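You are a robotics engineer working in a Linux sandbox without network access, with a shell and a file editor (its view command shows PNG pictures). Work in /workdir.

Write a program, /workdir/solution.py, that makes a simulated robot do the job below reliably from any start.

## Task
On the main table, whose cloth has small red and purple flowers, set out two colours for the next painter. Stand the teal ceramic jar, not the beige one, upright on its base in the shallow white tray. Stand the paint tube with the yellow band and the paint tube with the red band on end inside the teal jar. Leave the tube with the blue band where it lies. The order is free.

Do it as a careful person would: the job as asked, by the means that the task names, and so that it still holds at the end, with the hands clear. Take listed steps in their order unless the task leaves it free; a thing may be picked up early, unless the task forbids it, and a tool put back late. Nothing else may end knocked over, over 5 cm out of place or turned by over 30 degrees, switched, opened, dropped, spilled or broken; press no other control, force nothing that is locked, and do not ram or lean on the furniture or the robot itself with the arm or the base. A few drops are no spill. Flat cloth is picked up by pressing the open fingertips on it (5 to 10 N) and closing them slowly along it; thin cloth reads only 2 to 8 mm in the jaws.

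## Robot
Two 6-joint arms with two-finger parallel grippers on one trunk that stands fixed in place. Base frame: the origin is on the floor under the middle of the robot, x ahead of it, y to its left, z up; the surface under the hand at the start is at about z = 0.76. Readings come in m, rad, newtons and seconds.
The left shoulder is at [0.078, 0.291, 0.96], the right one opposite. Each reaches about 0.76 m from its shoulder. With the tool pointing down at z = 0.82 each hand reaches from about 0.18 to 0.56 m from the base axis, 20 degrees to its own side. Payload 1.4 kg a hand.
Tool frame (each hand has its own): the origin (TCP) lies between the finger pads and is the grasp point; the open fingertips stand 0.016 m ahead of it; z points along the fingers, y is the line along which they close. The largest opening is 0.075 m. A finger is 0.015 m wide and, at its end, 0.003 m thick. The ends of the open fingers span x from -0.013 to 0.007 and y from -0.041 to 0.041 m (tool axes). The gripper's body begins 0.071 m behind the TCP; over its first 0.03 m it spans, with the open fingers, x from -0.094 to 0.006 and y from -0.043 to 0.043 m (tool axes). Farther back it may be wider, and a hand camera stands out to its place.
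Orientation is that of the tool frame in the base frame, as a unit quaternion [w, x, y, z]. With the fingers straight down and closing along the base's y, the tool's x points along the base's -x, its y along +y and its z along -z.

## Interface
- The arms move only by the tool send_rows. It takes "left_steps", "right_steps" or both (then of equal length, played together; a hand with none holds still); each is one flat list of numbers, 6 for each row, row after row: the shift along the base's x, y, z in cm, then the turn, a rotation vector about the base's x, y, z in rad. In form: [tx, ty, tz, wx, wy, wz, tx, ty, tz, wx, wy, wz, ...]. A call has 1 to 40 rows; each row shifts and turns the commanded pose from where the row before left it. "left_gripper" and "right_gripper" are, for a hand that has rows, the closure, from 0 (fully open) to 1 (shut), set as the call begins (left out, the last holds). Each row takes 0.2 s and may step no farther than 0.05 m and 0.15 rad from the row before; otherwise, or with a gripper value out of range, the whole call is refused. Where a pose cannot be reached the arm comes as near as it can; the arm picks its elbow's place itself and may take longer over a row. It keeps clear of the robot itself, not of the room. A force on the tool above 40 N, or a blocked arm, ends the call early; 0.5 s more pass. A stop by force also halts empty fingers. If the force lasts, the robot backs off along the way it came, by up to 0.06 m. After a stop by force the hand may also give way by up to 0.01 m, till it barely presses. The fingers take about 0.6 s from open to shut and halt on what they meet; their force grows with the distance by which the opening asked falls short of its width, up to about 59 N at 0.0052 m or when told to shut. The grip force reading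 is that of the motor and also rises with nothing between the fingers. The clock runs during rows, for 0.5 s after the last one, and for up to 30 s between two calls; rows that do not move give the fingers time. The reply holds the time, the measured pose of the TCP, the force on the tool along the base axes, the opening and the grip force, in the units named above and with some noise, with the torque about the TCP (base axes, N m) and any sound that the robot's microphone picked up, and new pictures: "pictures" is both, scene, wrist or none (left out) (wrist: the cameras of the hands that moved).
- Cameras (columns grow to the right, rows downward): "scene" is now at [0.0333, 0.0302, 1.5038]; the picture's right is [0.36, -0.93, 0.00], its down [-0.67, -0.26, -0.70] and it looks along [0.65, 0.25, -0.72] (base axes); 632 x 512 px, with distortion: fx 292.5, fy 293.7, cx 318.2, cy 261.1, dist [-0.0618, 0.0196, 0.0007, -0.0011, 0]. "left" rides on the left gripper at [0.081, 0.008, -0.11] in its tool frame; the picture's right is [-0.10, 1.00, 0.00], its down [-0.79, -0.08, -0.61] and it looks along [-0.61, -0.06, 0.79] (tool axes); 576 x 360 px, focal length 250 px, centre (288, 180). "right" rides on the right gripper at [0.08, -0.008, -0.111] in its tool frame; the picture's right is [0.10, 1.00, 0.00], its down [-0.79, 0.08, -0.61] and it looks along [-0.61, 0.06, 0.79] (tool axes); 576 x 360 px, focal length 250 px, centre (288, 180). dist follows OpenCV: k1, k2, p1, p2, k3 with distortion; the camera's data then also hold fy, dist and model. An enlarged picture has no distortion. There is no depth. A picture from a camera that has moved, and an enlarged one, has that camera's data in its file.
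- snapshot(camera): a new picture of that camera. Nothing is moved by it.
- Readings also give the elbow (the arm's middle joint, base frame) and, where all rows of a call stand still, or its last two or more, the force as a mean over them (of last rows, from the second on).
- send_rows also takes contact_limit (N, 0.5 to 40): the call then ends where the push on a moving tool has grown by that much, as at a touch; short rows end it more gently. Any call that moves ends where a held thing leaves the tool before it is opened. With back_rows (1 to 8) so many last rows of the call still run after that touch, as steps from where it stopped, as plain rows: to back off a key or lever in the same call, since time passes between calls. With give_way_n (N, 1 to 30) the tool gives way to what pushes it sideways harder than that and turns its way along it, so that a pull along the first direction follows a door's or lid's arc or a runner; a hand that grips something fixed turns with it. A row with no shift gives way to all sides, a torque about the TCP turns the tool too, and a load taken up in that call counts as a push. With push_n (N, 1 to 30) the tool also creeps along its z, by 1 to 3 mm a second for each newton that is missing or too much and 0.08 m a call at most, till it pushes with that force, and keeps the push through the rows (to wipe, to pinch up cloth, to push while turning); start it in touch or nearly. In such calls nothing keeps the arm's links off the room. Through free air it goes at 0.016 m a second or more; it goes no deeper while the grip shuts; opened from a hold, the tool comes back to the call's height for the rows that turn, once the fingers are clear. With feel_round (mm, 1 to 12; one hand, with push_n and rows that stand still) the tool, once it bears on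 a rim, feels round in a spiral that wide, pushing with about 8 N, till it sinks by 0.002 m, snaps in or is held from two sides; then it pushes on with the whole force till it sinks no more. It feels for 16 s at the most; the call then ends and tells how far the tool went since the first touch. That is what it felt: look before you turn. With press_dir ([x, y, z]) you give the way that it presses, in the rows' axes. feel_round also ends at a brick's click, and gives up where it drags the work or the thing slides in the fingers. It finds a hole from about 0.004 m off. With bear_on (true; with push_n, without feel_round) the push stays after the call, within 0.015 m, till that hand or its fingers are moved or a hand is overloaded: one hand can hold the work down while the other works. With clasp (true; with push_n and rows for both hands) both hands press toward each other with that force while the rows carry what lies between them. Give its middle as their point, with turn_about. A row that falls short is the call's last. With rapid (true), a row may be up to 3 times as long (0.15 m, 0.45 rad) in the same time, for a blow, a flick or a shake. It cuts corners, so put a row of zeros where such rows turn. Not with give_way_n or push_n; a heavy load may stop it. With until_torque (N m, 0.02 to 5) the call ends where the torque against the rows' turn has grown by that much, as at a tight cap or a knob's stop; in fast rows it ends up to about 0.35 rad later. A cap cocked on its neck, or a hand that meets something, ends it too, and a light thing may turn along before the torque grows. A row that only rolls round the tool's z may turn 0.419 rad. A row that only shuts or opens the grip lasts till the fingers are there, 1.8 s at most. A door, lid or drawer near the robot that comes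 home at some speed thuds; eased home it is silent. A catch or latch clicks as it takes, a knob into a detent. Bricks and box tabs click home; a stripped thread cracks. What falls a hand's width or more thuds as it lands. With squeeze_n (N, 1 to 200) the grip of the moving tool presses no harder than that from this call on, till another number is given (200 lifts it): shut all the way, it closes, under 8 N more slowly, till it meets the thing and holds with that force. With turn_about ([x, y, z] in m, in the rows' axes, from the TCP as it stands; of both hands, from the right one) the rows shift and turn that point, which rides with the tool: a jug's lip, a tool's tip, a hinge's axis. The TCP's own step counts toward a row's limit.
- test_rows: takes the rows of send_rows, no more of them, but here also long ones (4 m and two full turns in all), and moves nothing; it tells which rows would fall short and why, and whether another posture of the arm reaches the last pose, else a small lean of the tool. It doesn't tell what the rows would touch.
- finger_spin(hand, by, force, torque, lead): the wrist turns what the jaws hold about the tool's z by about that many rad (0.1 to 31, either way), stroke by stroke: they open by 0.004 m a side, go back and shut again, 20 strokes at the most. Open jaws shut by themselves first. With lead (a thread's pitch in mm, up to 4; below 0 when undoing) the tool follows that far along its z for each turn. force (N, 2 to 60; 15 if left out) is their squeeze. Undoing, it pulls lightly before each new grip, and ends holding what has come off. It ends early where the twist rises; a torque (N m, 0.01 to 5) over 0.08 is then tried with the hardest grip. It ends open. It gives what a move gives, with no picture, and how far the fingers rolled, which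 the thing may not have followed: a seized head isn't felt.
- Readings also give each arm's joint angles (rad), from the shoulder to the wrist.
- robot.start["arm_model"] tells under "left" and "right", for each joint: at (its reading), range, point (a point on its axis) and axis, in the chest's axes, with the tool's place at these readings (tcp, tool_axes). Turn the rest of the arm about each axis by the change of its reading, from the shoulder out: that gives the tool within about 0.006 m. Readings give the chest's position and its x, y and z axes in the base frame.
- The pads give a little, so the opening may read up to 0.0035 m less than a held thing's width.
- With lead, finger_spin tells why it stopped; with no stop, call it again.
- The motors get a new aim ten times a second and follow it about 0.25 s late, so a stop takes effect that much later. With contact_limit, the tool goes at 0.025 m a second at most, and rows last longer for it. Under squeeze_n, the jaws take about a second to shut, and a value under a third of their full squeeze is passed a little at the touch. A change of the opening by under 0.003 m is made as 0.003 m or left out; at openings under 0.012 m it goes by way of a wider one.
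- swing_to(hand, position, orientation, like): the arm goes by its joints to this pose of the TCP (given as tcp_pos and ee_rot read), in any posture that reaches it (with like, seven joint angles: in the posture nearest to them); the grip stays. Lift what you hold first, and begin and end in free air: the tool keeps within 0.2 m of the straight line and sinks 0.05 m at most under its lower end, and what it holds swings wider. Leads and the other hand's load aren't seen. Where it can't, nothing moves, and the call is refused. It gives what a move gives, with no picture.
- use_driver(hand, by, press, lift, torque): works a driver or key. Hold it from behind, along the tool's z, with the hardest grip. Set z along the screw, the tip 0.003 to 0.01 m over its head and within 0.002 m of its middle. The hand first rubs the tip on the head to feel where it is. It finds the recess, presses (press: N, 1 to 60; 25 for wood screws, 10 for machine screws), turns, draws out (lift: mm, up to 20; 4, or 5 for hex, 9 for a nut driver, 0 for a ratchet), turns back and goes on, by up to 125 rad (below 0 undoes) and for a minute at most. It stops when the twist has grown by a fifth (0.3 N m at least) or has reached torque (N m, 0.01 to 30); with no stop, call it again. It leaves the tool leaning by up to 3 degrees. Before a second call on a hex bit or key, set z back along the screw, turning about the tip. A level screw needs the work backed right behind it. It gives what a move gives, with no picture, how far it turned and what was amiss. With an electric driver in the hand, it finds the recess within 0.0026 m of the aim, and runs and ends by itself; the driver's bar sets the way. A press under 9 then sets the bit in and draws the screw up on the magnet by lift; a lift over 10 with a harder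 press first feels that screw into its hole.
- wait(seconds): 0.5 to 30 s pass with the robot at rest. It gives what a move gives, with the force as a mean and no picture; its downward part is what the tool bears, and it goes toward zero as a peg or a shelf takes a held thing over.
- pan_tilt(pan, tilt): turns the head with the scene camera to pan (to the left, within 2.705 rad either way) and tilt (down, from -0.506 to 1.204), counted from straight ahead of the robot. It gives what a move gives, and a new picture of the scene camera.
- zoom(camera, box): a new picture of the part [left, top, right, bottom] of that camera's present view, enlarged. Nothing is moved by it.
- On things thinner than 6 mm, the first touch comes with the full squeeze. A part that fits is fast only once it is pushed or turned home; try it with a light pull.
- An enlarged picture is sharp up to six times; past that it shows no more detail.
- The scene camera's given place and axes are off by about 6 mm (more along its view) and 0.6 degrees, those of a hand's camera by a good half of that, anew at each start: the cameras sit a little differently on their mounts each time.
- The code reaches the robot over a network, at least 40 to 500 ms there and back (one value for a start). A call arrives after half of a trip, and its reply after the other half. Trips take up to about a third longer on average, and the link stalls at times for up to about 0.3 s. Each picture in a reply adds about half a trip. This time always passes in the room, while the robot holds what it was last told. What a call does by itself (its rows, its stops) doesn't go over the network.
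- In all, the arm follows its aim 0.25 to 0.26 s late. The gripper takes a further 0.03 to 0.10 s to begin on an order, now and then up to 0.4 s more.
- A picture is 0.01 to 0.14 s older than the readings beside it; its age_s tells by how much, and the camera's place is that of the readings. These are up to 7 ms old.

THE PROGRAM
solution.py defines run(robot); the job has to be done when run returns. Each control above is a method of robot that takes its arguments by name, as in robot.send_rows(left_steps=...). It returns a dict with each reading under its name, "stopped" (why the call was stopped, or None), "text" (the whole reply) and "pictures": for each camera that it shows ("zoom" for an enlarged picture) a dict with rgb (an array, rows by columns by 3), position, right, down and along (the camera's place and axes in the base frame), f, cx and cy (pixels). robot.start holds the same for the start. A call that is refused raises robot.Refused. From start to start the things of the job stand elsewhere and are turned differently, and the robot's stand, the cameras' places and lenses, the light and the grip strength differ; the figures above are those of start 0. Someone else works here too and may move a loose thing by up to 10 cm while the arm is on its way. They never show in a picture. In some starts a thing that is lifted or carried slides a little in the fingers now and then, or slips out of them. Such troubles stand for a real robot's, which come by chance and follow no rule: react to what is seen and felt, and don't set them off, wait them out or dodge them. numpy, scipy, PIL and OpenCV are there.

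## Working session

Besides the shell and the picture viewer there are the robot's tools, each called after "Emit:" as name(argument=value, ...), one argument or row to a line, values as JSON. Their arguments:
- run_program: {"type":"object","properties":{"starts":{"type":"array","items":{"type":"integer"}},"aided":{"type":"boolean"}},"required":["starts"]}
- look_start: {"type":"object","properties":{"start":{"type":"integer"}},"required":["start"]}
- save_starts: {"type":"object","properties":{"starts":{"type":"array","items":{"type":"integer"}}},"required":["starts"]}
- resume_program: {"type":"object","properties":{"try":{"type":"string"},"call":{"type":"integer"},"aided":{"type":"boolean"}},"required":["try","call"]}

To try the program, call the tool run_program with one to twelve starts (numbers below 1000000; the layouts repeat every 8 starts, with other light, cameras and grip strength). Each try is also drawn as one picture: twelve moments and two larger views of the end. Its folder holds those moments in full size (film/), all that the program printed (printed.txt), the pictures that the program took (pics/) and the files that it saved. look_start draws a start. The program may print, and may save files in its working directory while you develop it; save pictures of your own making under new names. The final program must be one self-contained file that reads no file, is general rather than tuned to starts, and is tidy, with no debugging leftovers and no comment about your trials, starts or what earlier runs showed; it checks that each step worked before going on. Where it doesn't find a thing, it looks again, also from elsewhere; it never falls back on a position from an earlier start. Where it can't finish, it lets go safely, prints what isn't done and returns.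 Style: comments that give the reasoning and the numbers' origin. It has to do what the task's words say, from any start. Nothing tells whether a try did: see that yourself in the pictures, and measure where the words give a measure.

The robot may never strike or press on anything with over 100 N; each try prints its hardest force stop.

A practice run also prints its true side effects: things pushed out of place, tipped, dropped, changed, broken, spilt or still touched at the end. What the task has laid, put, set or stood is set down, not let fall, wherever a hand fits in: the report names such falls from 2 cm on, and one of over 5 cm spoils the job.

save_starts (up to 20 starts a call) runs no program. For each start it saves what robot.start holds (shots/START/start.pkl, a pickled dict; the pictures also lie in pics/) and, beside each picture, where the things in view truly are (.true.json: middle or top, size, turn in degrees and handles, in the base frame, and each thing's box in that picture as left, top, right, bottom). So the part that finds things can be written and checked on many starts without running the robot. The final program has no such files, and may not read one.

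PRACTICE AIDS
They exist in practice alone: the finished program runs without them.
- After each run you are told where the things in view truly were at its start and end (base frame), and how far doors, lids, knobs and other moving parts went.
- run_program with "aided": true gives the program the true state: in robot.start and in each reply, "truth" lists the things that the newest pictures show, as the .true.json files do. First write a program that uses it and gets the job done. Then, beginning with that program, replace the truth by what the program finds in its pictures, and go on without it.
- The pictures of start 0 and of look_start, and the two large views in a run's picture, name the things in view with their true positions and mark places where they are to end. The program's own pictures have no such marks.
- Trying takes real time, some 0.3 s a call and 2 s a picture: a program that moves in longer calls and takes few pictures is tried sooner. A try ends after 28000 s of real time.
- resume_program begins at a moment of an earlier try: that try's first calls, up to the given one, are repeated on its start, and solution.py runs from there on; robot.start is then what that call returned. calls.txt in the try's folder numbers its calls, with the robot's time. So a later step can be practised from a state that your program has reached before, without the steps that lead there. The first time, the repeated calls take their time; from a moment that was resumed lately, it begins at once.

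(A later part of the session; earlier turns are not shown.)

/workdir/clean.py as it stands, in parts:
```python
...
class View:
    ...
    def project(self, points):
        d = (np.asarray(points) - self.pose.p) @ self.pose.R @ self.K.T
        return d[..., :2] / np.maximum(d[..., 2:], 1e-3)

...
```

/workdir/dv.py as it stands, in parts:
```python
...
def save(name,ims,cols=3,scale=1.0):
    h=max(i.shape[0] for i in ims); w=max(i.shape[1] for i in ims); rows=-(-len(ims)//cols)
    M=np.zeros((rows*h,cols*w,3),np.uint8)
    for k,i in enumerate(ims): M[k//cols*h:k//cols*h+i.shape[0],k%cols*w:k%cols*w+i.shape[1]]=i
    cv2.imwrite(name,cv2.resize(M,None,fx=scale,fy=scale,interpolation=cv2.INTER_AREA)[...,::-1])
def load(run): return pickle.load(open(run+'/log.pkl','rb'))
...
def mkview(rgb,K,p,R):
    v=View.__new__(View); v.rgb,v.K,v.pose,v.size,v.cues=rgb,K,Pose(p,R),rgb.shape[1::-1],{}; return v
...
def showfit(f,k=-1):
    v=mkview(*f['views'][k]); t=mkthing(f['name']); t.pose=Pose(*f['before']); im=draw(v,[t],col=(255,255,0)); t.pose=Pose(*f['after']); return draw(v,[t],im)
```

```bash
cd /workdir && cat src/c_things.py
```

```text
# ---------------------------------------------------------------- the things

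def along_outline(corners, count):
    """Points spread evenly along a closed outline."""
    closed = np.vstack([corners, corners[:1]])
    run = np.r_[0, np.cumsum(norm(np.diff(closed, axis=0), axis=1))]
    at = np.linspace(0, run[-1], count, endpoint=False)
    return np.stack([np.interp(at, run, c) for c in closed.T], 1)


def silhouette(points, pixels, count):
    hull = cv2.convexHull(pixels.astype(np.float32), returnPoints=False).ravel()
    return along_outline(points[hull], count)


class Thing:
    """A rigid shape with a pose, which is fitted to the colour edges in pictures."""

    SEARCH = 0.008    # how far off a first guess of the pose may be
    GLARE = 0.0       # a gap this wide in its colour is a highlight, not an edge
    pose = None
    quality = 0.0     # the share of the outline in view at which an edge was found

    def outlines(self, view):
        """Yields (cue, closed outline in the thing's frame, which of its points to use)."""
        raise NotImplementedError

    def level(self, pose):
        """The like pose in which it rests on the cloth."""
        return Pose([*pose.p[:2], TABLE], turn(UP * bearing(pose.R[:, 0])))

    def edges(self, view, reach):
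        """Looks across the outline, up to reach metres each way, for the cue's edge."""
        size = max(view.pixel_size(self.pose.p), 1e-4)
        # Highlights mislead only a wide search; closing them blurs the edge for a fine one.
        glare = int(self.GLARE / size) // 2 * 2 + 1 if reach > 0.003 else 1
        reach = int(np.clip(reach / size, 2, 60))
        steps = np.arange(-reach - 4, reach + 5)
        wider = np.arange(steps[0] - glare, steps[-1] + glare + 1)
        for cue, points, use in self.outlines(view):
            pixels = view.project(self.pose(points))
            ahead = np.roll(pixels, -1, 0) - np.roll(pixels, 1, 0)
            outward = np.c_[ahead[:, 1], -ahead[:, 0]] / (norm(ahead, axis=1)[:, None] + 1e-9)
            outward *= np.sign(cv2.contourArea(pixels.astype(np.float32), oriented=True))
            lines = pixels[:, None] + wider[:, None] * outward[:, None]
            use = use & view.shows(pixels, 5)
            profile = grey_closing(view.sample(cue, lines), (1, glare))
            lines, profile = lines[:, glare:-glare], profile[:, glare:-glare]
            # The fall of the cue over four pixels; of two edges the nearer is preferred.
            fall = profile[:, :-4] - profile[:, 4:] + profile[:, 1:-3] - profile[:, 3:-1]
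            fall *= view.shows(lines[:, 4:]) * (1 - 0.4 * (steps[2:-2] / (reach + 2)) ** 2)
            row, k = np.arange(len(fall)), fall[:, 1:-1].argmax(1) + 1
            offset = steps[k + 2] + vertex(fall[row, k - 1], fall[row, k], fall[row, k + 1])
            found = pixels + offset[:, None] * outward
            # An edge against something black may be a finger in front: it counts less.
            weight = np.where(view.sample("black", found + 4 * outward) > 0.35, 0.35, 1.0)
            hit = use & (fall[row, k] > 0.2)
            yield points[hit], found[hit], outward[hit], weight[hit], use.sum()

    def fit(self, views, slack, search=0.008):
        """Fits the pose to edges that lie up to `search` metres from where it has them.

        slack: how far it may be expected to shift and turn, along and about the base axes.
        """
        start, slack = self.pose, np.array(slack, float) + 1e-9
        x = np.zeros(6)

        def gaps(pose):
            return np.concatenate([((view.project(pose(points)) - found) * outward).sum(1)
                                   * view.pixel_size(start.p)
                                   for view, points, found, outward, _, _ in edges])

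        def misfit(x):
            # Cauchy's loss, so that false and hidden edges have little say.
            gap = gaps(start.plus(x * slack)) / (0.25 * reach)
            return np.r_[weight * np.sign(gap) * np.sqrt(np.log1p(gap ** 2)), 0.5 * x]

        self.quality = 0.0
        for reach in np.geomspace(search, 0.0015, 5):
            edges = [(view,) + e for view in views for e in self.edges(view, reach)]
            if sum(len(e[1]) for e in edges) < 12:
                self.pose = start
                return 0.0
            weight = np.concatenate([e[4] for e in edges])
            x = least_squares(misfit, x, method="lm", max_nfev=100).x
            self.pose = start.plus(x * slack)
        self.quality = (np.abs(gaps(self.pose)) < 0.0012).sum() / sum(e[5] for e in edges)
        return self.quality


ON_TABLE = (0.03, 0.03, 0, 0, 0, 0.5)      # slack of a thing that rests on a level top


class Jar(Thing):
    """The teal jar; origin under the middle of its base, z along its axis.

    The sizes are measured in enlarged pictures.
    """

    HEIGHT, TOP, FOOT, WALL, FLOOR = 0.131, 0.043, 0.0355, 0.003, 0.004
    WEIGHT = 4.0      # N, by how far it makes the arm sag
    SEARCH, GLARE = 0.02, 0.008
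    name = "teal jar"

    def corners(self):
        return np.vstack([ring(self.FOOT, 0.001), ring(self.TOP, self.HEIGHT)])

    def outlines(self, view):
        corners = self.corners()
        yield "glaze", silhouette(corners, view.project(self.pose(corners)), 120), np.ones(120, bool)
        # Seen from above, the near rim parts the dark inside from the paler outside.
        eye, rim = self.pose.inv()(view.pose.p), ring(self.TOP - 0.0015, self.HEIGHT, 60)
        if eye[2] - self.HEIGHT > 0.3 * norm(eye[:2]):
            yield "glaze", rim, rim[:, :2] @ unit(eye[:2]) > 0.4 * self.TOP

    def radius(self, height):
        return np.interp(height, (0, self.HEIGHT), (self.FOOT, self.TOP))

    def surface(self):
        return np.vstack([ring(self.radius(z), z) for z in np.linspace(0, self.HEIGHT, 24)])

    def middle(self):
        return self.pose(UP * self.HEIGHT / 2)

    def guesses(self, view):
        for pixel, area in view.blobs("teal", 0.45):
            spot = view.at_height(pixel, TABLE + self.HEIGHT / 2)
            if 0.3 < area * view.pixel_size(spot) ** 2 / (2 * self.TOP * self.HEIGHT) < 2:
                yield Pose(spot - UP * self.HEIGHT / 2)

    def caps(self, view):
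        """Where a picture from above shows the caps of tubes that stand inside it."""
        # The level of the caps, as seen from straight above, in cells of 0.5 mm.
        x, y, z = self.pose(UP * (self.FLOOR + np.mean(Tube.CAP)))
        cells = view.homography(z) @ [[0.0005, 0, x - 0.05], [0, 0.0005, y - 0.05], [0, 0, 1]]
        grey, teal = (cv2.warpPerspective(image, cells, (200, 200), flags=BACKWARDS)
                      for image in (view.rgb.mean(2, np.float32), view.cue("teal")))
        grey = np.log(cv2.GaussianBlur(grey, (0, 0), 0.8) + 4)      # it is dim in there
        slope = np.dstack(np.gradient(grey))
        slope /= norm(slope, axis=2, keepdims=True) + 0.015
        # A cap has a dark edge all round, 14 cells out. Shadows have only arcs, and are teal.
        score = -0.2 * cv2.blur(teal, (17, 17))
        for outward in ring(1, 0, 32)[:, :2]:
            edge = np.clip(slope @ outward, 0, 1) ** 4
            score += np.max([np.roll(edge, -np.rint(r * outward).astype(int), (0, 1))
                             for r in range(12, 17)], 0) / 32
        caps = (score > 0.5) & (np.hypot(*np.mgrid[-100:100, -100:100]) < self.TOP / 0.0005)
        caps = cv2.connectedComponentsWithStats(cv2.dilate(caps.astype(np.uint8), np.ones((9, 9))))[3]
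        return [np.array([x, y, z]) + np.r_[cell - 100, 0] * 0.0005 for cell in caps[1:]]


class Tube(Thing):
    """A paint tube; origin in the middle of its crimped end, x to the cap, y along the crimp.

    The sizes are measured in enlarged pictures. The body is round at the shoulder and
    flattens evenly into the crimp.
    """

    LENGTH, SHOULDER, BAND, CAP = 0.104, 0.084, (0.043, 0.0663), (0.0895, 0.102)
    RADIUS, CAP_RADIUS, CRIMP = 0.011, 0.007, (0.017, 0.001)
    REST, SLOPE = 0.005, deg(4)      # lying, it rests on its shoulder and its crimp

    def __init__(self, colour):
        self.colour, self.name = colour, colour + " tube"

    def section(self, s, angles=np.linspace(0, 2 * np.pi, 48, endpoint=False)):
        wide, thick = (np.interp(s, (0.004, self.SHOULDER), (c, self.RADIUS)) for c in self.CRIMP)
        return np.c_[np.full(len(angles), s), wide * np.cos(angles), thick * np.sin(angles)]

    def cap(self):
        return np.vstack([ring(self.CAP_RADIUS, s, 16)[:, [2, 0, 1]] for s in self.CAP])

    def corners(self):
        return np.vstack([self.section(0), self.section(self.SHOULDER), self.cap()])

    def surface(self):
        return np.vstack([self.section(s)[::3] for s in np.linspace(0, self.SHOULDER, 18)]
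                         + [self.cap()])

    def middle(self):
        return self.pose([np.mean(self.BAND), 0, 0])

    def outlines(self, view):
        near, far = (self.section(s) for s in self.BAND)
        normal = np.cross(np.roll(near + far, -1, 0) - np.roll(near + far, 1, 0), far - near)
        facing = ((self.pose.inv()(view.pose.p) - near) * normal).sum(1) > 0
        if 8 < facing.sum() < len(facing):
            first = np.flatnonzero(facing & ~np.roll(facing, 1))[0]
            arc = (first + np.arange(facing.sum())) % len(facing)
            yield (self.colour, along_outline(np.vstack([near[arc], far[arc[::-1]]]), 60),
                   np.ones(60, bool))
        # The cap has a clear edge only where it stands out past the body.
        cap = silhouette(self.cap(), view.project(self.pose(self.cap())), 36)
        body = view.project(self.pose(self.corners()[:96])).astype(np.float32)
        body = cv2.convexHull(body)
        yield "black", cap, np.array([cv2.pointPolygonTest(body, tuple(p), True) < -2
                                      for p in view.project(self.pose(cap))])

    def lying(self, spot, yaw):
        """The pose of a tube that lies with its band at spot, the cap towards yaw."""
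        R = turn(UP * yaw) @ turn([0, -self.SLOPE, 0])
        return Pose([*(spot - R[:, 0] * np.mean(self.BAND))[:2], TABLE + self.REST], R)

    def level(self, pose):
        return self.lying(pose([np.mean(self.BAND), 0, 0]), bearing(pose.R[:, 0]))

    def guesses(self, view):
        # Points on the upper side: the band, the white label on both sides of it, the cap.
        top = np.linspace(0.25, 0.75, 5) * np.pi
        band = np.vstack([self.section(s, top) for s in (0.047, 0.055, 0.062)])
        label = np.vstack([self.section(s, top) for s in (0.012, 0.03, 0.072, 0.078)])
        cap = np.c_[np.linspace(0.093, 0.101, 5), np.zeros(5), np.zeros(5)]
        # Glare splits the band at a high level, flowers join it at a low one: try both.
        for pixel, area in [b for level in (0.28, 0.48) for b in view.blobs(self.colour, level)]:
            spot = view.at_height(pixel, TABLE + 0.013)
            if 0.25 < area * view.pixel_size(spot) ** 2 / 0.025 ** 2 < 1.5:
                poses = [self.lying(spot, yaw) for yaw in deg(np.arange(0, 360, 5))]
                black, white, colour = (
                    view.sample(cue, view.project([p(points) for p in poses])).clip(0, most).mean(1)
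                    for cue, points, most in (("black", cap, 0.6), ("white", label, 0.9),
                                              (self.colour, band, 0.5)))
                best = np.argmax(black + white + colour)
                if black[best] > 0.3 and white[best] > 0.55 and colour[best] > 0.3:
                    yield poses[best]


class Tray(Thing):
    """The white tray; origin under its middle, x along its length.

    White on white, it is known by its rim: a thin bright line above shaded walls.
    The sizes are those of that line, measured in enlarged pictures.
    """

    HALF, HEIGHT, FLOOR = np.array([0.0981, 0.0681]), 0.025, 0.003
    INSIDE = np.array([0.09, 0.06])      # half the floor's length and width
    name = "white tray"

    def corners(self):
        x, y = self.HALF + 0.002
        return np.array(list(itertools.product((-x, x), (-y, y), (0, self.HEIGHT))))

    def surface(self):
        rim = along_outline(self.corners()[[1, 3, 7, 5]], 140)
        return np.vstack([rim - UP * drop for drop in (0, 0.008, 0.016)])

    def middle(self):
        return self.pose(UP * self.HEIGHT / 2)

    def rim(self, count):
        """Points on the straight parts of the rim, and the outward direction at each."""
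        points, outward = [], []
        for axis, sign in itertools.product((0, 1), (-1, 1)):
            side = np.full((count, 3), self.HEIGHT)
            side[:, axis] = sign * self.HALF[axis]
            side[:, 1 - axis] = np.linspace(-1, 1, count) * (self.HALF[1 - axis] - 0.015)
            points.append(side)
            outward.append(np.tile(sign * np.eye(3)[axis], (count, 1)))
        return np.vstack(points), np.vstack(outward)

    def edges(self, view, reach):
        points, outward = self.rim(25)
        step = 0.0005
        offsets = np.arange(-round(reach / step) - 7, round(reach / step) + 8) * step
        lines = view.project(self.pose(points[:, None] + offsets[:, None] * outward[:, None]))
        profile = view.sample("white", lines)
        ridge = profile[:, 6:-6] - np.maximum(profile[:, :-12], profile[:, 12:])
        row, k = np.arange(len(ridge)), ridge[:, 1:-1].argmax(1) + 1
        found = lines[row, k + 6]
        across = view.project(self.pose(points + 0.001 * np.cross(UP, outward)))
        across -= view.project(self.pose(points))
        normal = np.c_[across[:, 1], -across[:, 0]] / (norm(across, axis=1)[:, None] + 1e-9)
        use = view.shows(found, 5)
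        hit = use & (ridge[row, k] > 0.03)
        yield points[hit], found[hit], normal[hit], np.ones(hit.sum()), use.sum()

    def seen_scale(self, view):
        """The tray's size as view shows it, over its true size; None if a side is hidden."""
        points, found = next(self.edges(view, 0.005))[:2]
        found = self.pose.inv()(view.at_height(found, TABLE + self.HEIGHT))
        sides = [sign * found[points[:, axis] == sign * self.HALF[axis], axis]
                 for axis, sign in itertools.product((0, 1), (-1, 1))]
        if min(map(len, sides)) < 8:
            return None
        return sum(map(np.median, sides)) / (2 * self.HALF.sum())

    def guesses(self, view):
        """The best places for a rectangle of thin bright lines with a plain inside."""
        grey = Cloth.from_above(view, view.cue("white"), TABLE + self.HEIGHT)
        ridge = cv2.morphologyEx(grey, cv2.MORPH_TOPHAT, np.ones((7, 7), np.uint8))
        ink = cv2.morphologyEx(grey, cv2.MORPH_BLACKHAT, np.ones((15, 15), np.uint8))
        ridge, ink = (cv2.resize(np.minimum(a / 0.12, 1), None, fx=0.25, fy=0.25,
                                 interpolation=cv2.INTER_AREA) for a in (ridge, ink))
        points = self.rim(60)[0]
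        inside = np.array(list(itertools.product(*(np.arange(0.025 - h, h - 0.025, 0.003)
                                                   for h in self.HALF), [0])))
        found = []
        for yaw in deg(np.arange(0, 180, 3)):
            score = 0
            for image, where, sign in ((ridge, points, 1), (ink, inside, -1)):
                kernel = np.zeros((65, 65), np.float32)      # cells of 4 mm
                cells = np.rint(where @ turn(UP * yaw).T / 0.004).astype(int) + 32
                kernel[cells[:, 0], cells[:, 1]] = 1
                score = score + sign * cv2.filter2D(image, -1, kernel / kernel.sum())
            _, best, _, cell = cv2.minMaxLoc(score)
            spot = Cloth.CELLS @ [4 * cell[0] + 1.5, 4 * cell[1] + 1.5, 1]
            found.append((best, Pose([spot[0], spot[1], TABLE], turn(UP * yaw))))
        for _, pose in sorted(found, key=lambda f: -f[0])[:3]:
            yield pose
```

```bash
cd /workdir && cut -c1-170 runs/084_start45/out.txt | sed -n 151,200p; ls runs/084_start45/pics | head -30; cat src/b_view.py
```

```text
  recover left None 0.0325 0.1 [0.3572 0.0752 0.8017]   [261]
  recover right yellow tube 0.0281 5.8 [ 0.3481 -0.0882  0.7855]   [261]
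  hands 1 0.09209189054998744   [263]
  hands -1 0.09267703825421265   [263]
  lay [ 0.  0. 90.] [ 0.39 -0.04  0.  ]   [263]
  route right 0.04 [0.019 0.018 0.062]   [263]
  stopped out of reach   [265]
Setback: a move ended early (out of reach)   [265]
  recover left None 0.0325 0.1 [0.3541 0.0757 0.8745]   [266]
  recover right yellow tube 0.0281 5.9 [ 0.3781 -0.0617  0.87  ]   [266]
  stopped out of reach   [267]
Setback: a move ended early (out of reach)   [267]
  recover left None 0.0325 0.1 [0.3542 0.0757 0.8746]   [268]
  recover right yellow tube 0.0281 5.4 [ 0.378  -0.0615  0.8699]   [268]
  stopped out of reach   [269]
Setback: a move ended early (out of reach)   [269]
  recover left None 0.0325 0.0 [0.3543 0.0756 0.8747]   [270]
  recover right yellow tube 0.0281 5.8 [ 0.378  -0.0614  0.8699]   [270]
  stopped stopped in row 2 (right hand): the held thing left the tool; the commanded pose is now the measured one   [271]
Setback: a move ended early (stopped in row 2 (right hand): the held thing left the tool; the commanded pose is now the measured one)   [271]
  recover left None 0.0325 0.1 [0.3544 0.076  0.8746]   [272]
  recover right yellow tube 0.0281 5.4 [ 0.378  -0.0613  0.8693]   [272]
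  stopped out of reach   [273]
Setback: a move ended early (out of reach)   [273]
  recover left None 0.0325 0.1 [0.3529 0.0765 0.8762]   [274]
  recover right yellow tube 0.0281 5.1 [ 0.378  -0.0612  0.8693]   [274]
  stopped out of reach   [275]
Setback: a move ended early (out of reach)   [275]
  recover left None 0.0325 0.0 [0.3531 0.0763 0.8763]   [276]
  recover right yellow tube 0.0281 5.0 [ 0.378  -0.0612  0.8693]   [276]
  stopped out of reach   [277]
Setback: a move ended early (out of reach)   [277]
  recover left None 0.0325 0.0 [0.3532 0.0763 0.8765]   [278]
  recover right yellow tube 0.0281 5.6 [ 0.378  -0.0612  0.8693]   [278]
  stopped out of reach   [279]
Setback: a move ended early (out of reach)   [279]
  recover left None 0.0325 0.1 [0.3533 0.0768 0.8767]   [280]
  recover right yellow tube 0.0281 5.6 [ 0.378  -0.0612  0.8692]   [280]
  stopped out of reach   [281]
Setback: a move ended early (out of reach)   [281]
  recover left None 0.0325 0.0 [0.3535 0.0767 0.8769]   [282]
  recover right yellow tube 0.0281 5.6 [ 0.378  -0.0612  0.8692]   [282]
  stopped out of reach   [283]
Setback: a move ended early (out of reach)   [283]
  recover left None 0.0325 0.1 [0.3536 0.0767 0.877 ]   [284]
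  recover right yellow tube 0.0281 6.0 [ 0.3779 -0.0612  0.8692]   [284]
  stopped out of reach   [285]
Setback: a move ended early (out of reach)   [285]
Not done: the yellow tube is not in the jar; the red tube is not in the jar   [285]
000_left.json
000_left.png
000_right.json
000_right.png
000_scene.json
000_scene.png
004_scene.json
004_scene.png
005_zoom.json
005_zoom.png
006_zoom.json
006_zoom.png
007_zoom.json
007_zoom.png
008_zoom.json
008_zoom.png
012_left.json
012_left.png
013_right.json
013_right.png
017_left.json
017_left.png
018_right.json
018_right.png
023_zoom.json
023_zoom.png
024_zoom.json
024_zoom.png
025_zoom.json
025_zoom.png
# ---------------------------------------------------------------- pictures

BACKWARDS = cv2.INTER_LINEAR | cv2.WARP_INVERSE_MAP     # a warp given from result to source


class View:
    """A picture without distortion, and the pose of its camera (right, down, along)."""

    def __init__(self, picture):
        axes = np.c_[picture["right"], picture["down"], picture["along"]]
        self.pose = Pose(picture["position"], Rotation.from_matrix(axes).as_matrix())
        self.K = np.array([[picture["f"], 0, picture["cx"] - 0.5],
                           [0, picture.get("fy", picture["f"]), picture["cy"] - 0.5],
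                           [0, 0, 1]])
        self.rgb = np.ascontiguousarray(picture["rgb"])
        if picture.get("dist") is not None:
            self.rgb = cv2.undistort(self.rgb, self.K, np.array(picture["dist"], float))
        self.size = self.rgb.shape[1::-1]
        self.cues = {}

    def project(self, points):
        d = (np.asarray(points) - self.pose.p) @ self.pose.R @ self.K.T
        return d[..., :2] / np.maximum(d[..., 2:], 1e-3)

    def shows(self, pixels, border=0):
        return np.all((pixels >= border) & (pixels <= np.array(self.size) - 1 - border), axis=-1)

    def rays(self, pixels):
        pixels = np.asarray(pixels, float)
        ones = np.ones(pixels.shape[:-1] + (1,))
        return np.concatenate([pixels, ones], -1) @ np.linalg.inv(self.K).T @ self.pose.R.T

    def at_height(self, pixels, z):
        d = self.rays(pixels)
        return self.pose.p + d * (z - self.pose.p[2]) / d[..., 2:]

    def homography(self, z):
        """From (x, y) on the level plane at height z to pixels."""
        return self.K @ self.pose.R.T @ np.c_[[1, 0, 0], [0, 1, 0], UP * z - self.pose.p]

    def cue(self, name):
        """How much each pixel shows a colour, 0 to about 1, whatever the light."""
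        if not self.cues:
            rgb = cv2.GaussianBlur(self.rgb.astype(np.float32), (0, 0), 0.8)
            # The bright, nearly grey pixels are cloth or wall: they give white.
            flat = rgb[::4, ::4].reshape(-1, 3)
            low, high = flat.min(1), flat.max(1)
            pale = flat[(low >= np.percentile(low, 70)) & (high < 1.35 * low + 5)]
            rgb /= np.median(pale, 0) if len(pale) > 50 else np.percentile(high, 90)
            r, g, b = cv2.split(rgb)
            top = rgb.max(2)
            scale = np.maximum(top, 0.3)          # no colour is read from dark noise
            self.cues = {"red": (r - np.maximum(g, b) - np.abs(g - b)) / scale,
                         "yellow": (np.minimum(r, g) - b - np.abs(r - g)) / scale,
                         "blue": (b - np.maximum(r, g)) / scale,
                         "teal": (np.minimum(g, b) - r) / scale / 0.2,
                         "black": 1 - top / 0.6}
            self.cues = {k: np.clip(c, 0, 1) for k, c in self.cues.items()}
            self.cues["white"] = rgb.min(2)
            # Where the jar's glaze mirrors something white it is hardly teal, but still dark.
            self.cues["glaze"] = 0.6 * (self.cues["teal"] + np.clip(1 - rgb.min(2), 0, 0.6))
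        return self.cues[name]

    def sample(self, name, pixels):
        """A cue's values at pixels; 0 outside the picture."""
        grid = np.clip(pixels, -99, 9999).astype(np.float32).reshape(-1, pixels.shape[-2], 2)
        return cv2.remap(self.cue(name), grid, None, cv2.INTER_LINEAR).reshape(pixels.shape[:-1])

    def blobs(self, name, level):
        """Middles and areas (pixels) of the patches of a colour."""
        mask = cv2.morphologyEx((self.cue(name) > level).astype(np.uint8), cv2.MORPH_CLOSE,
                                np.ones((5, 5), np.uint8))
        _, _, stats, middles = cv2.connectedComponentsWithStats(mask)
        return zip(middles[1:], stats[1:, cv2.CC_STAT_AREA])

    def pixel_size(self, point):
        return (point - self.pose.p) @ self.pose.R[:, 2] / self.K[0, 0]


def vertex(a, b, c):
    """Where the parabola through three equally spaced values peaks, from the middle one."""
    return np.clip((a - c) / (2 * (a - 2 * b + c) - 1e-9), -0.5, 0.5)


class Cloth:
    """A flat map of the flowered cloth, by which a hand's camera finds its true pose."""

    CELLS = np.array([[0, 0.001, 0.15], [0.001, 0, -0.65], [0, 0, 1]])   # 1 mm a cell
    SIZE = (1300, 1000)

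    def __init__(self, views):
        self.map = np.zeros(self.SIZE[::-1], np.float32)
        self.known = np.zeros(self.SIZE[::-1], np.uint8)
        for view in views:
            grey = view.cue("white")
            warped, inside = (self.from_above(view, a, TABLE) for a in (grey, np.ones_like(grey)))
            blend = cv2.distanceTransform((inside > 0.999).astype(np.uint8), cv2.DIST_L2, 3) / 20
            blend = np.where(self.known, np.minimum(blend, 1), blend > 0)
            self.map += blend * (warped - self.map)
            self.known |= inside > 0.999

    @classmethod
    def from_above(cls, view, image, z):
        return cv2.warpPerspective(image, view.homography(z) @ cls.CELLS, cls.SIZE, flags=BACKWARDS)

    def cut_out(self, view, points):
        """Forget the part of the map that a thing hides in view: it is not flat cloth."""
        shadow = view.at_height(view.project(points), TABLE)
        cells = np.c_[shadow[:, :2], np.ones(len(shadow))] @ np.linalg.inv(self.CELLS).T
        cv2.fillConvexPoly(self.known, cv2.convexHull(cells[:, :2].astype(np.int32)), 0)

    def match(self, view, scale, half, reach):
        """Points of the cloth, and the pixels at which view shows them."""
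        back = np.linalg.inv(view.homography(TABLE) @ self.CELLS)
        expected, known = (cv2.warpPerspective(a, back, view.size, flags=BACKWARDS)
                           for a in (self.map, self.known.astype(np.float32)))
        rays = view.rays(np.dstack(np.meshgrid(*map(np.arange, view.size))))
        known *= rays[..., 2] < -0.2 * norm(rays, axis=2)    # not at a grazing angle
        seen, expected, known = (
            cv2.resize(a, None, fx=scale, fy=scale, interpolation=cv2.INTER_AREA)
            for a in (view.cue("white"), expected, known))
        usable = cv2.erode((known > 0.99).astype(np.uint8), np.ones((2 * half + 1,) * 2, np.uint8),
                           borderValue=0)
        corners = cv2.goodFeaturesToTrack(expected, 250, 0.02, 0.8 * half, mask=usable,
                                          blockSize=half)
        pairs = []
        for x, y in [] if corners is None else corners[:, 0].astype(int):
            x0, y0 = max(x - half - reach, 0), max(y - half - reach, 0)
            score = cv2.matchTemplate(seen[y0:y + half + reach + 1, x0:x + half + reach + 1],
                                      expected[y - half:y + half + 1, x - half:x + half + 1],
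                                      cv2.TM_CCOEFF_NORMED)
            _, best, _, (i, j) = cv2.minMaxLoc(score)
            if best > 0.75 and 0 < i < score.shape[1] - 1 and 0 < j < score.shape[0] - 1:
                pairs.append([[x, y], [x0 + half + i + vertex(*score[j, i - 1:i + 2]),
                                       y0 + half + j + vertex(*score[j - 1:j + 2, i])]])
        pairs = (np.reshape(pairs, (-1, 2, 2)) + 0.5) / scale - 0.5
        return view.at_height(pairs[:, 0], TABLE), pairs[:, 1]

    def locate(self, view):
        """Put view.pose right. Returns the matches, or None if too little cloth shows."""
        guess, trial = view.pose, copy.copy(view)

        def misfit(step):
            trial.pose = guess.plus(step)
            return np.r_[(trial.project(points) - pixels).ravel(), step[:3] / 0.02, step[3:] / 0.1]

        # The first search spans 56 px, which is 12 degrees; then the fine ones follow.
        for scale, half, reach in ((0.5, 10, 28), (1, 13, 7), (1, 13, 3)):
            points, pixels = self.match(trial, scale, half, reach)
            if len(points) >= 8 and scale < 1:
                warp, agree = cv2.findHomography(trial.project(points), pixels, cv2.RANSAC, 3.0)
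                if warp is None:
                    return None
                points, pixels = points[agree.ravel() > 0], pixels[agree.ravel() > 0]
            if len(points) < 8:
                return None
            step = least_squares(misfit, trial.pose.minus(guess), loss="cauchy",
                                 f_scale=0.5 / scale ** 2, x_scale=[1, 1, 1, 4, 4, 4]).x
            good = norm(misfit(step)[:-6].reshape(-1, 2), axis=1) < 1.2
        if good.sum() < 20 or np.ptp(pixels[good, 0]) < 200:
            return None
        view.pose = trial.pose
        return points[good], pixels[good]
```

View /workdir/runs/084_start45/film.png

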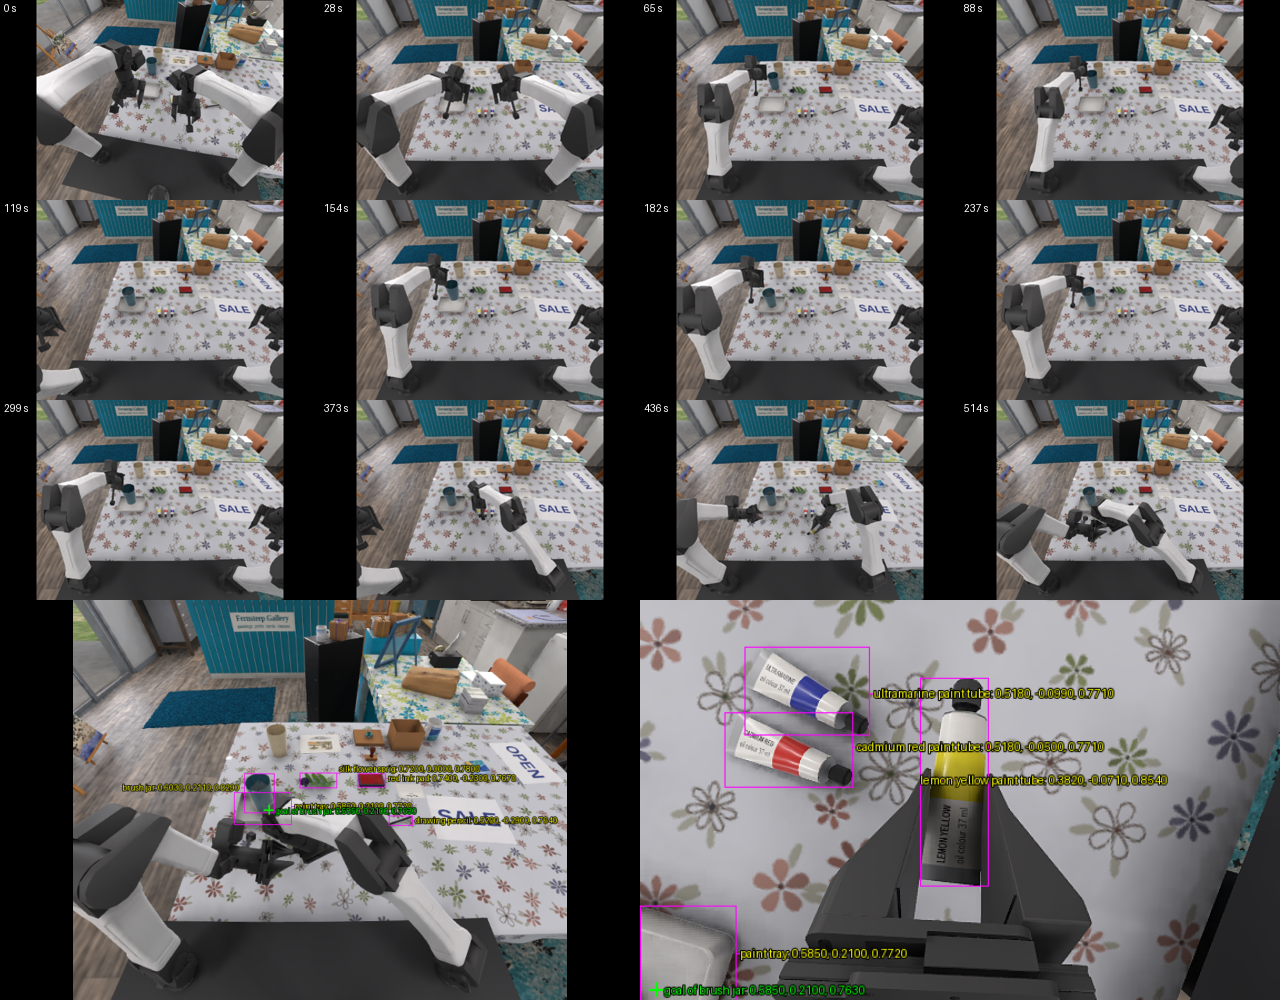

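```bash
cd /workdir && cat dv.py; cat src/z_dev.py; cat mk.sh; cat t47.py; ls shots | head -50; cat runs/084_start45/calls.txt | sed -n 1,60p | cut -c1-120
```

```text
import pickle,numpy as np,cv2
import clean as S
from clean import *
np.set_printoptions(precision=4,suppress=True,linewidth=190)
def draw(view,things,im=None,col=(255,0,255)):
    im=view.rgb.copy() if im is None else im
    for t in things:
        if t.pose is None: continue
        if isinstance(t,Tray): L=[t.rim(25)[0]]
        else: L=[o[1][o[2]] for o in t.outlines(view)]
        if isinstance(t,Tube): L.append(t.section(0))
        for P in L:
            for u,v in view.project(t.pose(P)): cv2.circle(im,(int(round(u*4)),int(round(v*4))),3,col,-1,shift=2)
    return im
def grey(a): return np.dstack([(np.clip(a,0,1)*255).astype(np.uint8)]*3)
def save(name,ims,cols=3,scale=1.0):
    h=max(i.shape[0] for i in ims); w=max(i.shape[1] for i in ims); rows=-(-len(ims)//cols)
    M=np.zeros((rows*h,cols*w,3),np.uint8)
    for k,i in enumerate(ims): M[k//cols*h:k//cols*h+i.shape[0],k%cols*w:k%cols*w+i.shape[1]]=i
    cv2.imwrite(name,cv2.resize(M,None,fx=scale,fy=scale,interpolation=cv2.INTER_AREA)[...,::-1])
def load(run): return pickle.load(open(run+'/log.pkl','rb'))
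def pic(L,i):
    p=L[i][2]['pictures']; return View(p[list(p)[0]])
class Replay:
    Refused=RuntimeError
    def __init__(s,L): s.L=L; s.start=L[0][2]; s.i=0
    def __getattr__(s,name):
        def call(**kw):
            s.i+=1
            if s.i>=len(s.L) or s.L[s.i][0]!=name: raise StopIteration(f'{s.i} {name}')
            return s.L[s.i][2]
        return call
def calibrated(L):
    J=Job(Replay(L)); J.calibrate(); return J
def sview(J,L,i):
    p=L[i][2]['pictures']; return J.scene_view(p[list(p)[0]])
def mkview(rgb,K,p,R):
    v=View.__new__(View); v.rgb,v.K,v.pose,v.size,v.cues=rgb,K,Pose(p,R),rgb.shape[1::-1],{}; return v
def mkthing(name): return Jar() if 'jar' in name else Tray() if 'tray' in name else Tube(name.split()[0])
def fits(run): return load(run)[0][1]['fits']
def showfit(f,k=-1):
    v=mkview(*f['views'][k]); t=mkthing(f['name']); t.pose=Pose(*f['before']); im=draw(v,[t],col=(255,255,0)); t.pose=Pose(*f['after']); return draw(v,[t],im)


_run = run
def run(robot):
    import pickle, traceback, sys, io
    np.set_printoptions(precision=4, suppress=True, linewidth=150)
    old = pickle.load(open(f"/workdir/runs/{RESUME[0]}/log.pkl", "rb"))[:RESUME[1] + 1] if RESUME else []
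    log = [("start", {}, old[0][2] if old else robot.start)]
    class Rec:
        start = log[0][2]; Refused = robot.Refused
        def __getattr__(self, name):
            def call(**kw):
                if len(log) < len(old):
                    assert old[len(log)][0] == name, (len(log), name)
                    r = old[len(log)][2]
                else: r = getattr(robot, name)(**kw)
                log.append((name, kw, r)); return r
            return call
    fits = []; plain = Thing.fit
    def fit(self, views, slack, search=0.008):
        b = self.pose; q = plain(self, views, slack, search)
        fits.append(dict(call=len(log) - 1, name=self.name, views=[(v.rgb, v.K, v.pose.p, v.pose.R) for v in views], before=(b.p, b.R), after=(self.pose.p, self.pose.R), slack=slack, search=search, q=q, by=sys._getframe(1).f_code.co_name))
        return q
    Thing.fit = fit
    calibrate = Job.calibrate
    def skipping(self):
        calibrate(self)
        while RESUME and RESUME[2] and len(log) < len(old):
            name, kw, r = old[len(log)]; log.append((name, kw, r))
            if "left_width" in r: self.note(r)
            for arm in self.arms:
                for row in np.reshape(kw.get(arm.side + "_steps", []), (-1, 6)):
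                    arm.command = arm.command.plus(row / [100, 100, 100, 1, 1, 1])
                    if r["stopped"] or "out of reach" in r["text"]: arm.command = arm.reading
    Job.calibrate = skipping
    out = sys.stdout; buf = io.StringIO()
    class Tee:
        def write(self, s): buf.write(s if s != "\n" else f"   [{len(log)-1}]\n")
        def flush(self): pass
    sys.stdout = Tee()
    try: _run(Rec())
    except Exception as e: print("  ", [f"{f.name}:{f.lineno}" for f in traceback.extract_tb(e.__traceback__)]); print(repr(e))
    sys.stdout = out
    open("out.txt", "w").write(buf.getvalue()); log[0][1]["fits"] = fits; pickle.dump(log, open("log.pkl", "wb"))
    print("\n".join(l for l in buf.getvalue().split("\n") if not l.startswith("  ") )[-700:])
cd /workdir; cat src/[a-e]_*.py > clean.py
if [ "$1" = final ]; then cp clean.py solution.py
else cat clean.py src/z_dev.py > solution.py
  if [ "$1" = resume ]; then echo "RESUME = ('$2', $3, ${4:-0})" >> solution.py; else echo "RESUME = None" >> solution.py; fi
  if [ -n "$EXTRA" ]; then cat $EXTRA >> solution.py; fi
fi; python3 -c "import solution"
from dv import *
import sys
F=fits('runs/'+sys.argv[1]); calls=[int(a) for a in sys.argv[2:]]
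ims=[]
for c in calls:
    fs=[f for f in F if f['call']==c]
    if not fs: print('none',c); continue
    f=max(fs,key=lambda f:f['q']); print(c,f['by'],f['q']); ims.append(showfit(f))
save('m.png',ims,3,1.0 if len(ims)<7 else 0.9)
0
1
10
11
12
13
14
15
2
3
4
5
6
7
8
9
1 3.5 s send_rows
2 8.8 s send_rows
3 10.2 s pan_tilt
4 10.8 s zoom
5 11.3 s zoom
6 11.8 s zoom
7 12.3 s zoom
8 22.5 s send_rows
9 23.9 s wait
10 24.2 s snapshot
11 25.0 s snapshot
12 28.0 s send_rows
13 29.4 s wait
14 29.7 s snapshot
15 30.4 s snapshot
16 44.6 s send_rows
17 50.1 s send_rows
18 50.5 s zoom
19 51.0 s zoom
20 51.5 s zoom
21 52.0 s zoom
22 64.7 s send_rows
23 65.0 s snapshot
24 69.5 s send_rows
25 69.9 s snapshot
26 75.3 s send_rows
27 75.7 s snapshot
28 80.6 s send_rows
29 80.9 s snapshot
30 83.1 s send_rows
31 84.9 s send_rows
32 87.9 s send_rows
33 89.6 s send_rows
34 89.9 s snapshot
35 90.8 s zoom
36 95.8 s send_rows
37 97.3 s send_rows
38 98.5 s send_rows
39 98.9 s snapshot
40 99.5 s zoom
41 104.2 s send_rows
42 106.4 s send_rows
43 108.3 s send_rows
44 109.9 s send_rows
45 112.8 s send_rows
46 114.7 s send_rows
47 119.4 s send_rows
48 119.8 s zoom
49 120.3 s zoom
50 120.8 s zoom
51 121.3 s zoom
52 130.4 s send_rows
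53 130.8 s snapshot
54 133.5 s send_rows
55 133.8 s snapshot
56 137.1 s send_rows
57 137.5 s snapshot
58 141.0 s send_rows
59 142.3 s send_rows
60 142.7 s snapshot
```

```bash
cd /workdir && grep -h "  scene " runs/07[789]*/out.txt runs/084*/out.txt | tr '\n' ' '; echo; for d in runs/07[789]* runs/084*; do echo -n "$(basename $d) "; grep -h survey $d/out.txt | grep -o "whi [^;]*" | awk '{print $NF}' | tr '\n' ' '; echo; done
```

```text
  scene [-0.18 -0.25] 1.0075 4   [15]   scene [-0.34  0.05] 1.0015 4   [15]   scene [0.16 0.08] 1.0045 4   [14]   scene [-0.23  0.35] 1.0105 4   [15]   scene [-0.31  0.13] 1.0075 4   [15]   scene [ 0.09 -0.12] 1.012 4   [15]   scene [-0.06  0.02] 1.0 4   [15]   scene [0.   0.06] 0.9925 4   [15]   scene [ 0.15 -0.25] 0.9857 4   [15]   scene [-0.01  0.15] 1.0015 4   [15]   scene [-0.11  0.18] 1.006 4   [15]   scene [-0.26 -0.04] 1.0143 4   [15]   scene [0.51 0.64] 1.006 4   [15]   scene [-0.53  0.55] 0.9925 4   [15]   scene [0.   0.08] 1.003 4   [15]   scene [-0.21  0.14] 1.0045 4   [15]   scene [ 0.15 -0.05] 1.015 4   [15]   scene [-0.03  0.05] 0.9895 4   [15]   scene [-0.28 -0.11] 1.0226 4   [15]   scene [ 0.49 -0.04] 1.003 4   [15]   scene [-0.4   0.01] 0.9925 4   [15]   scene [0.34 0.04] 1.0075 4   [15]   scene [-0.06 -0.46] 0.9865 4   [15]   scene [-0.15  0.22] 1.0105 4   [15]   scene [-0.28 -0.21] 1.0045 4   [15]   scene [-0.23  0.84] 1.0075 4   [15]   scene [-0.24 -0.02] 0.9925 4   [14]   scene [-0.52 -0.39] 0.9977 4   [14]   scene [-0.32 -0.  ] 1.0 4   [15]   scene [-0.8   0.01] 1.0196 4   [15]   scene [-0.24 -0.53] 1.006 4   [15]   scene [0.27 0.26] 1.006 4   [15] 
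077_start17 0.93 0.99 0.96 0.80 0.80 0.80 0.83 
077_start18 0.79 0.91 0.97 0.98 0.96 0.78 0.78 0.78 0.78 
077_start19 0.94 0.97 0.96 0.81 0.81 0.82 
077_start20 0.54 0.94 0.95 0.96 0.96 0.79 0.81 0.80 0.79 0.80 0.80 0.82 0.80 0.80 0.80 
077_start21 0.59 0.90 0.89 0.75 0.79 0.80 
077_start22 0.86 0.99 0.96 0.79 0.79 0.80 
078_start23 0.98 0.98 0.97 0.79 0.80 0.79 
078_start24 0.89 0.97 0.96 0.95 0.79 0.80 0.80 0.79 0.78 
078_start25 0.46 0.82 0.85 0.73 0.76 0.73 0.76 
078_start26 0.87 0.88 0.91 0.96 0.79 0.79 0.77 
078_start27 0.73 0.99 0.98 0.77 0.76 0.81 
078_start28 0.63 0.91 0.88 0.82 0.83 0.80 
078_start29 0.65 0.91 0.87 0.78 0.81 0.80 
078_start30 0.91 0.96 0.97 0.97 0.81 0.82 0.80 
079_start31 0.97 0.97 0.95 0.81 0.82 0.81 
079_start32 0.78 0.91 0.94 0.78 0.79 0.80 
079_start33 0.84 0.98 0.98 0.97 0.83 0.84 0.85 0.86 
079_start34 0.84 0.97 0.98 0.98 0.78 0.78 0.76 
079_start35 0.53 0.94 0.97 0.79 0.79 0.78 
079_start36 0.89 0.89 0.89 0.83 0.84 0.82 
079_start37 0.90 0.92 0.94 0.76 0.77 0.78 
079_start38 0.95 1.00 0.99 0.82 0.79 0.80 
084_start39 0.48 0.96 1.00 0.98 0.79 0.80 0.82 
084_start40 0.63 0.89 0.97 0.78 0.78 0.78 
084_start41 0.88 0.93 0.91 0.95 0.75 0.75 0.75 0.75 0.75 
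084_start42 0.50 0.94 0.95 0.95 0.73 0.78 0.82 
084_start43 0.90 0.89 0.92 0.84 0.83 0.85 
084_start44 0.92 0.94 0.96 0.84 0.84 0.83 
084_start45 0.51 0.51 0.44 0.58 0.57 0.60 0.51 
084_start46 0.64 0.98 0.98 0.97 0.81 0.82 0.81 
084_start47 0.91 0.92 0.94 0.92 0.91 0.90 0.89 0.89 0.91 
084_start48 0.78 0.92 0.94 0.82 0.83 0.84 
```

```bash
cd /workdir && cat > t52.py <<'E'
from dv import *
L=load('runs/084_start45')
F=L[0][1]['fits']
ims=[]
for c in (7,15,21,51):
    fs=[f for f in F if f['call']==c and 'tray' in f['name']]
    print(c,[(round(f['q'],2),f['after'][0].round(3)) for f in fs])
    f=max(fs,key=lambda f:f['q']); im=showfit(f); v=mkview(*f['views'][0]); u,w=v.project(f['after'][0]).astype(int)
    ims.append(cv2.resize(im[max(w-110,0):w+110,max(u-150,0):u+150],None,fx=2,fy=2))
save('m.png',ims,2)
E
python3 t52.py
```

```text
7 [(np.float64(0.51), array([0.583, 0.227, 0.76 ])), (np.float64(0.48), array([0.614, 0.197, 0.76 ])), (np.float64(0.49), array([0.614, 0.197, 0.76 ])), (np.float64(0.43), array([0.587, 0.226, 0.76 ])), (np.float64(0.24), array([0.587, 0.196, 0.76 ])), (np.float64(0.24), array([0.584, 0.196, 0.76 ])), (np.float64(0.11), array([ 0.44 , -0.267,  0.76 ])), (np.float64(0.14), array([ 0.44 , -0.266,  0.76 ]))]
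15 [(np.float64(0.51), array([0.582, 0.229, 0.76 ])), (np.float64(0.42), array([0.587, 0.229, 0.76 ])), (np.float64(0.51), array([0.583, 0.223, 0.76 ])), (np.float64(0.48), array([0.613, 0.193, 0.76 ])), (np.float64(0.48), array([0.613, 0.193, 0.76 ])), (np.float64(0.42), array([0.587, 0.222, 0.76 ])), (np.float64(0.25), array([0.585, 0.192, 0.76 ])), (np.float64(0.24), array([0.583, 0.192, 0.76 ])), (np.float64(0.14), array([ 0.441, -0.271,  0.76 ])), (np.float64(0.15), array([ 0.441, -0.271,  0.76 ])), (np.float64(0.11), array([ 0.451, -0.267,  0.76 ])), (np.float64(0.51), array([0.582, 0.229, 0.76 ])), (np.float64(0.42), array([0.586, 0.229, 0.76 ])), (np.float64(0.51), array([0.583, 0.223, 0.76 ])), (np.float64(0.48), array([0.613, 0.193, 0.76 ])), (np.float64(0.48), array([0.613, 0.193, 0.76 ])), (np.float64(0.42), array([0.587, 0.222, 0.76 ])), (np.float64(0.25), array([0.585, 0.192, 0.76 ])), (np.float64(0.24), array([0.583, 0.192, 0.76 ])), (np.float64(0.14), array([ 0.441, -0.271,  0.76 ])), (np.float64(0.15), array([ 0.441, -0.271,  0.76 ])), (np.float64(0.11), array([ 0.451, -0.267,  0.76 ]))]
21 [(np.float64(0.44), array([0.583, 0.229, 0.76 ])), (np.float64(0.43), array([0.587, 0.229, 0.76 ])), (np.float64(0.44), array([0.583, 0.223, 0.76 ])), (np.float64(0.25), array([0.587, 0.193, 0.76 ])), (np.float64(0.27), array([0.587, 0.193, 0.76 ])), (np.float64(0.43), array([0.586, 0.222, 0.76 ])), (np.float64(0.25), array([0.586, 0.192, 0.76 ])), (np.float64(0.25), array([0.586, 0.192, 0.76 ])), (np.float64(0.12), array([ 0.451, -0.266,  0.76 ])), (np.float64(0.13), array([ 0.445, -0.264,  0.76 ])), (np.float64(0.13), array([ 0.441, -0.271,  0.76 ]))]
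51 [(np.float64(0.47), array([0.583, 0.229, 0.76 ])), (np.float64(0.51), array([0.583, 0.229, 0.76 ])), (np.float64(0.48), array([0.613, 0.193, 0.76 ])), (np.float64(0.42), array([0.583, 0.223, 0.76 ])), (np.float64(0.48), array([0.613, 0.193, 0.76 ])), (np.float64(0.48), array([0.582, 0.222, 0.76 ])), (np.float64(0.58), array([0.613, 0.192, 0.76 ])), (np.float64(0.24), array([0.588, 0.192, 0.76 ])), (np.float64(0.13), array([ 0.447, -0.271,  0.76 ])), (np.float64(0.15), array([ 0.45 , -0.267,  0.76 ])), (np.float64(0.14), array([ 0.441, -0.271,  0.76 ]))]
```

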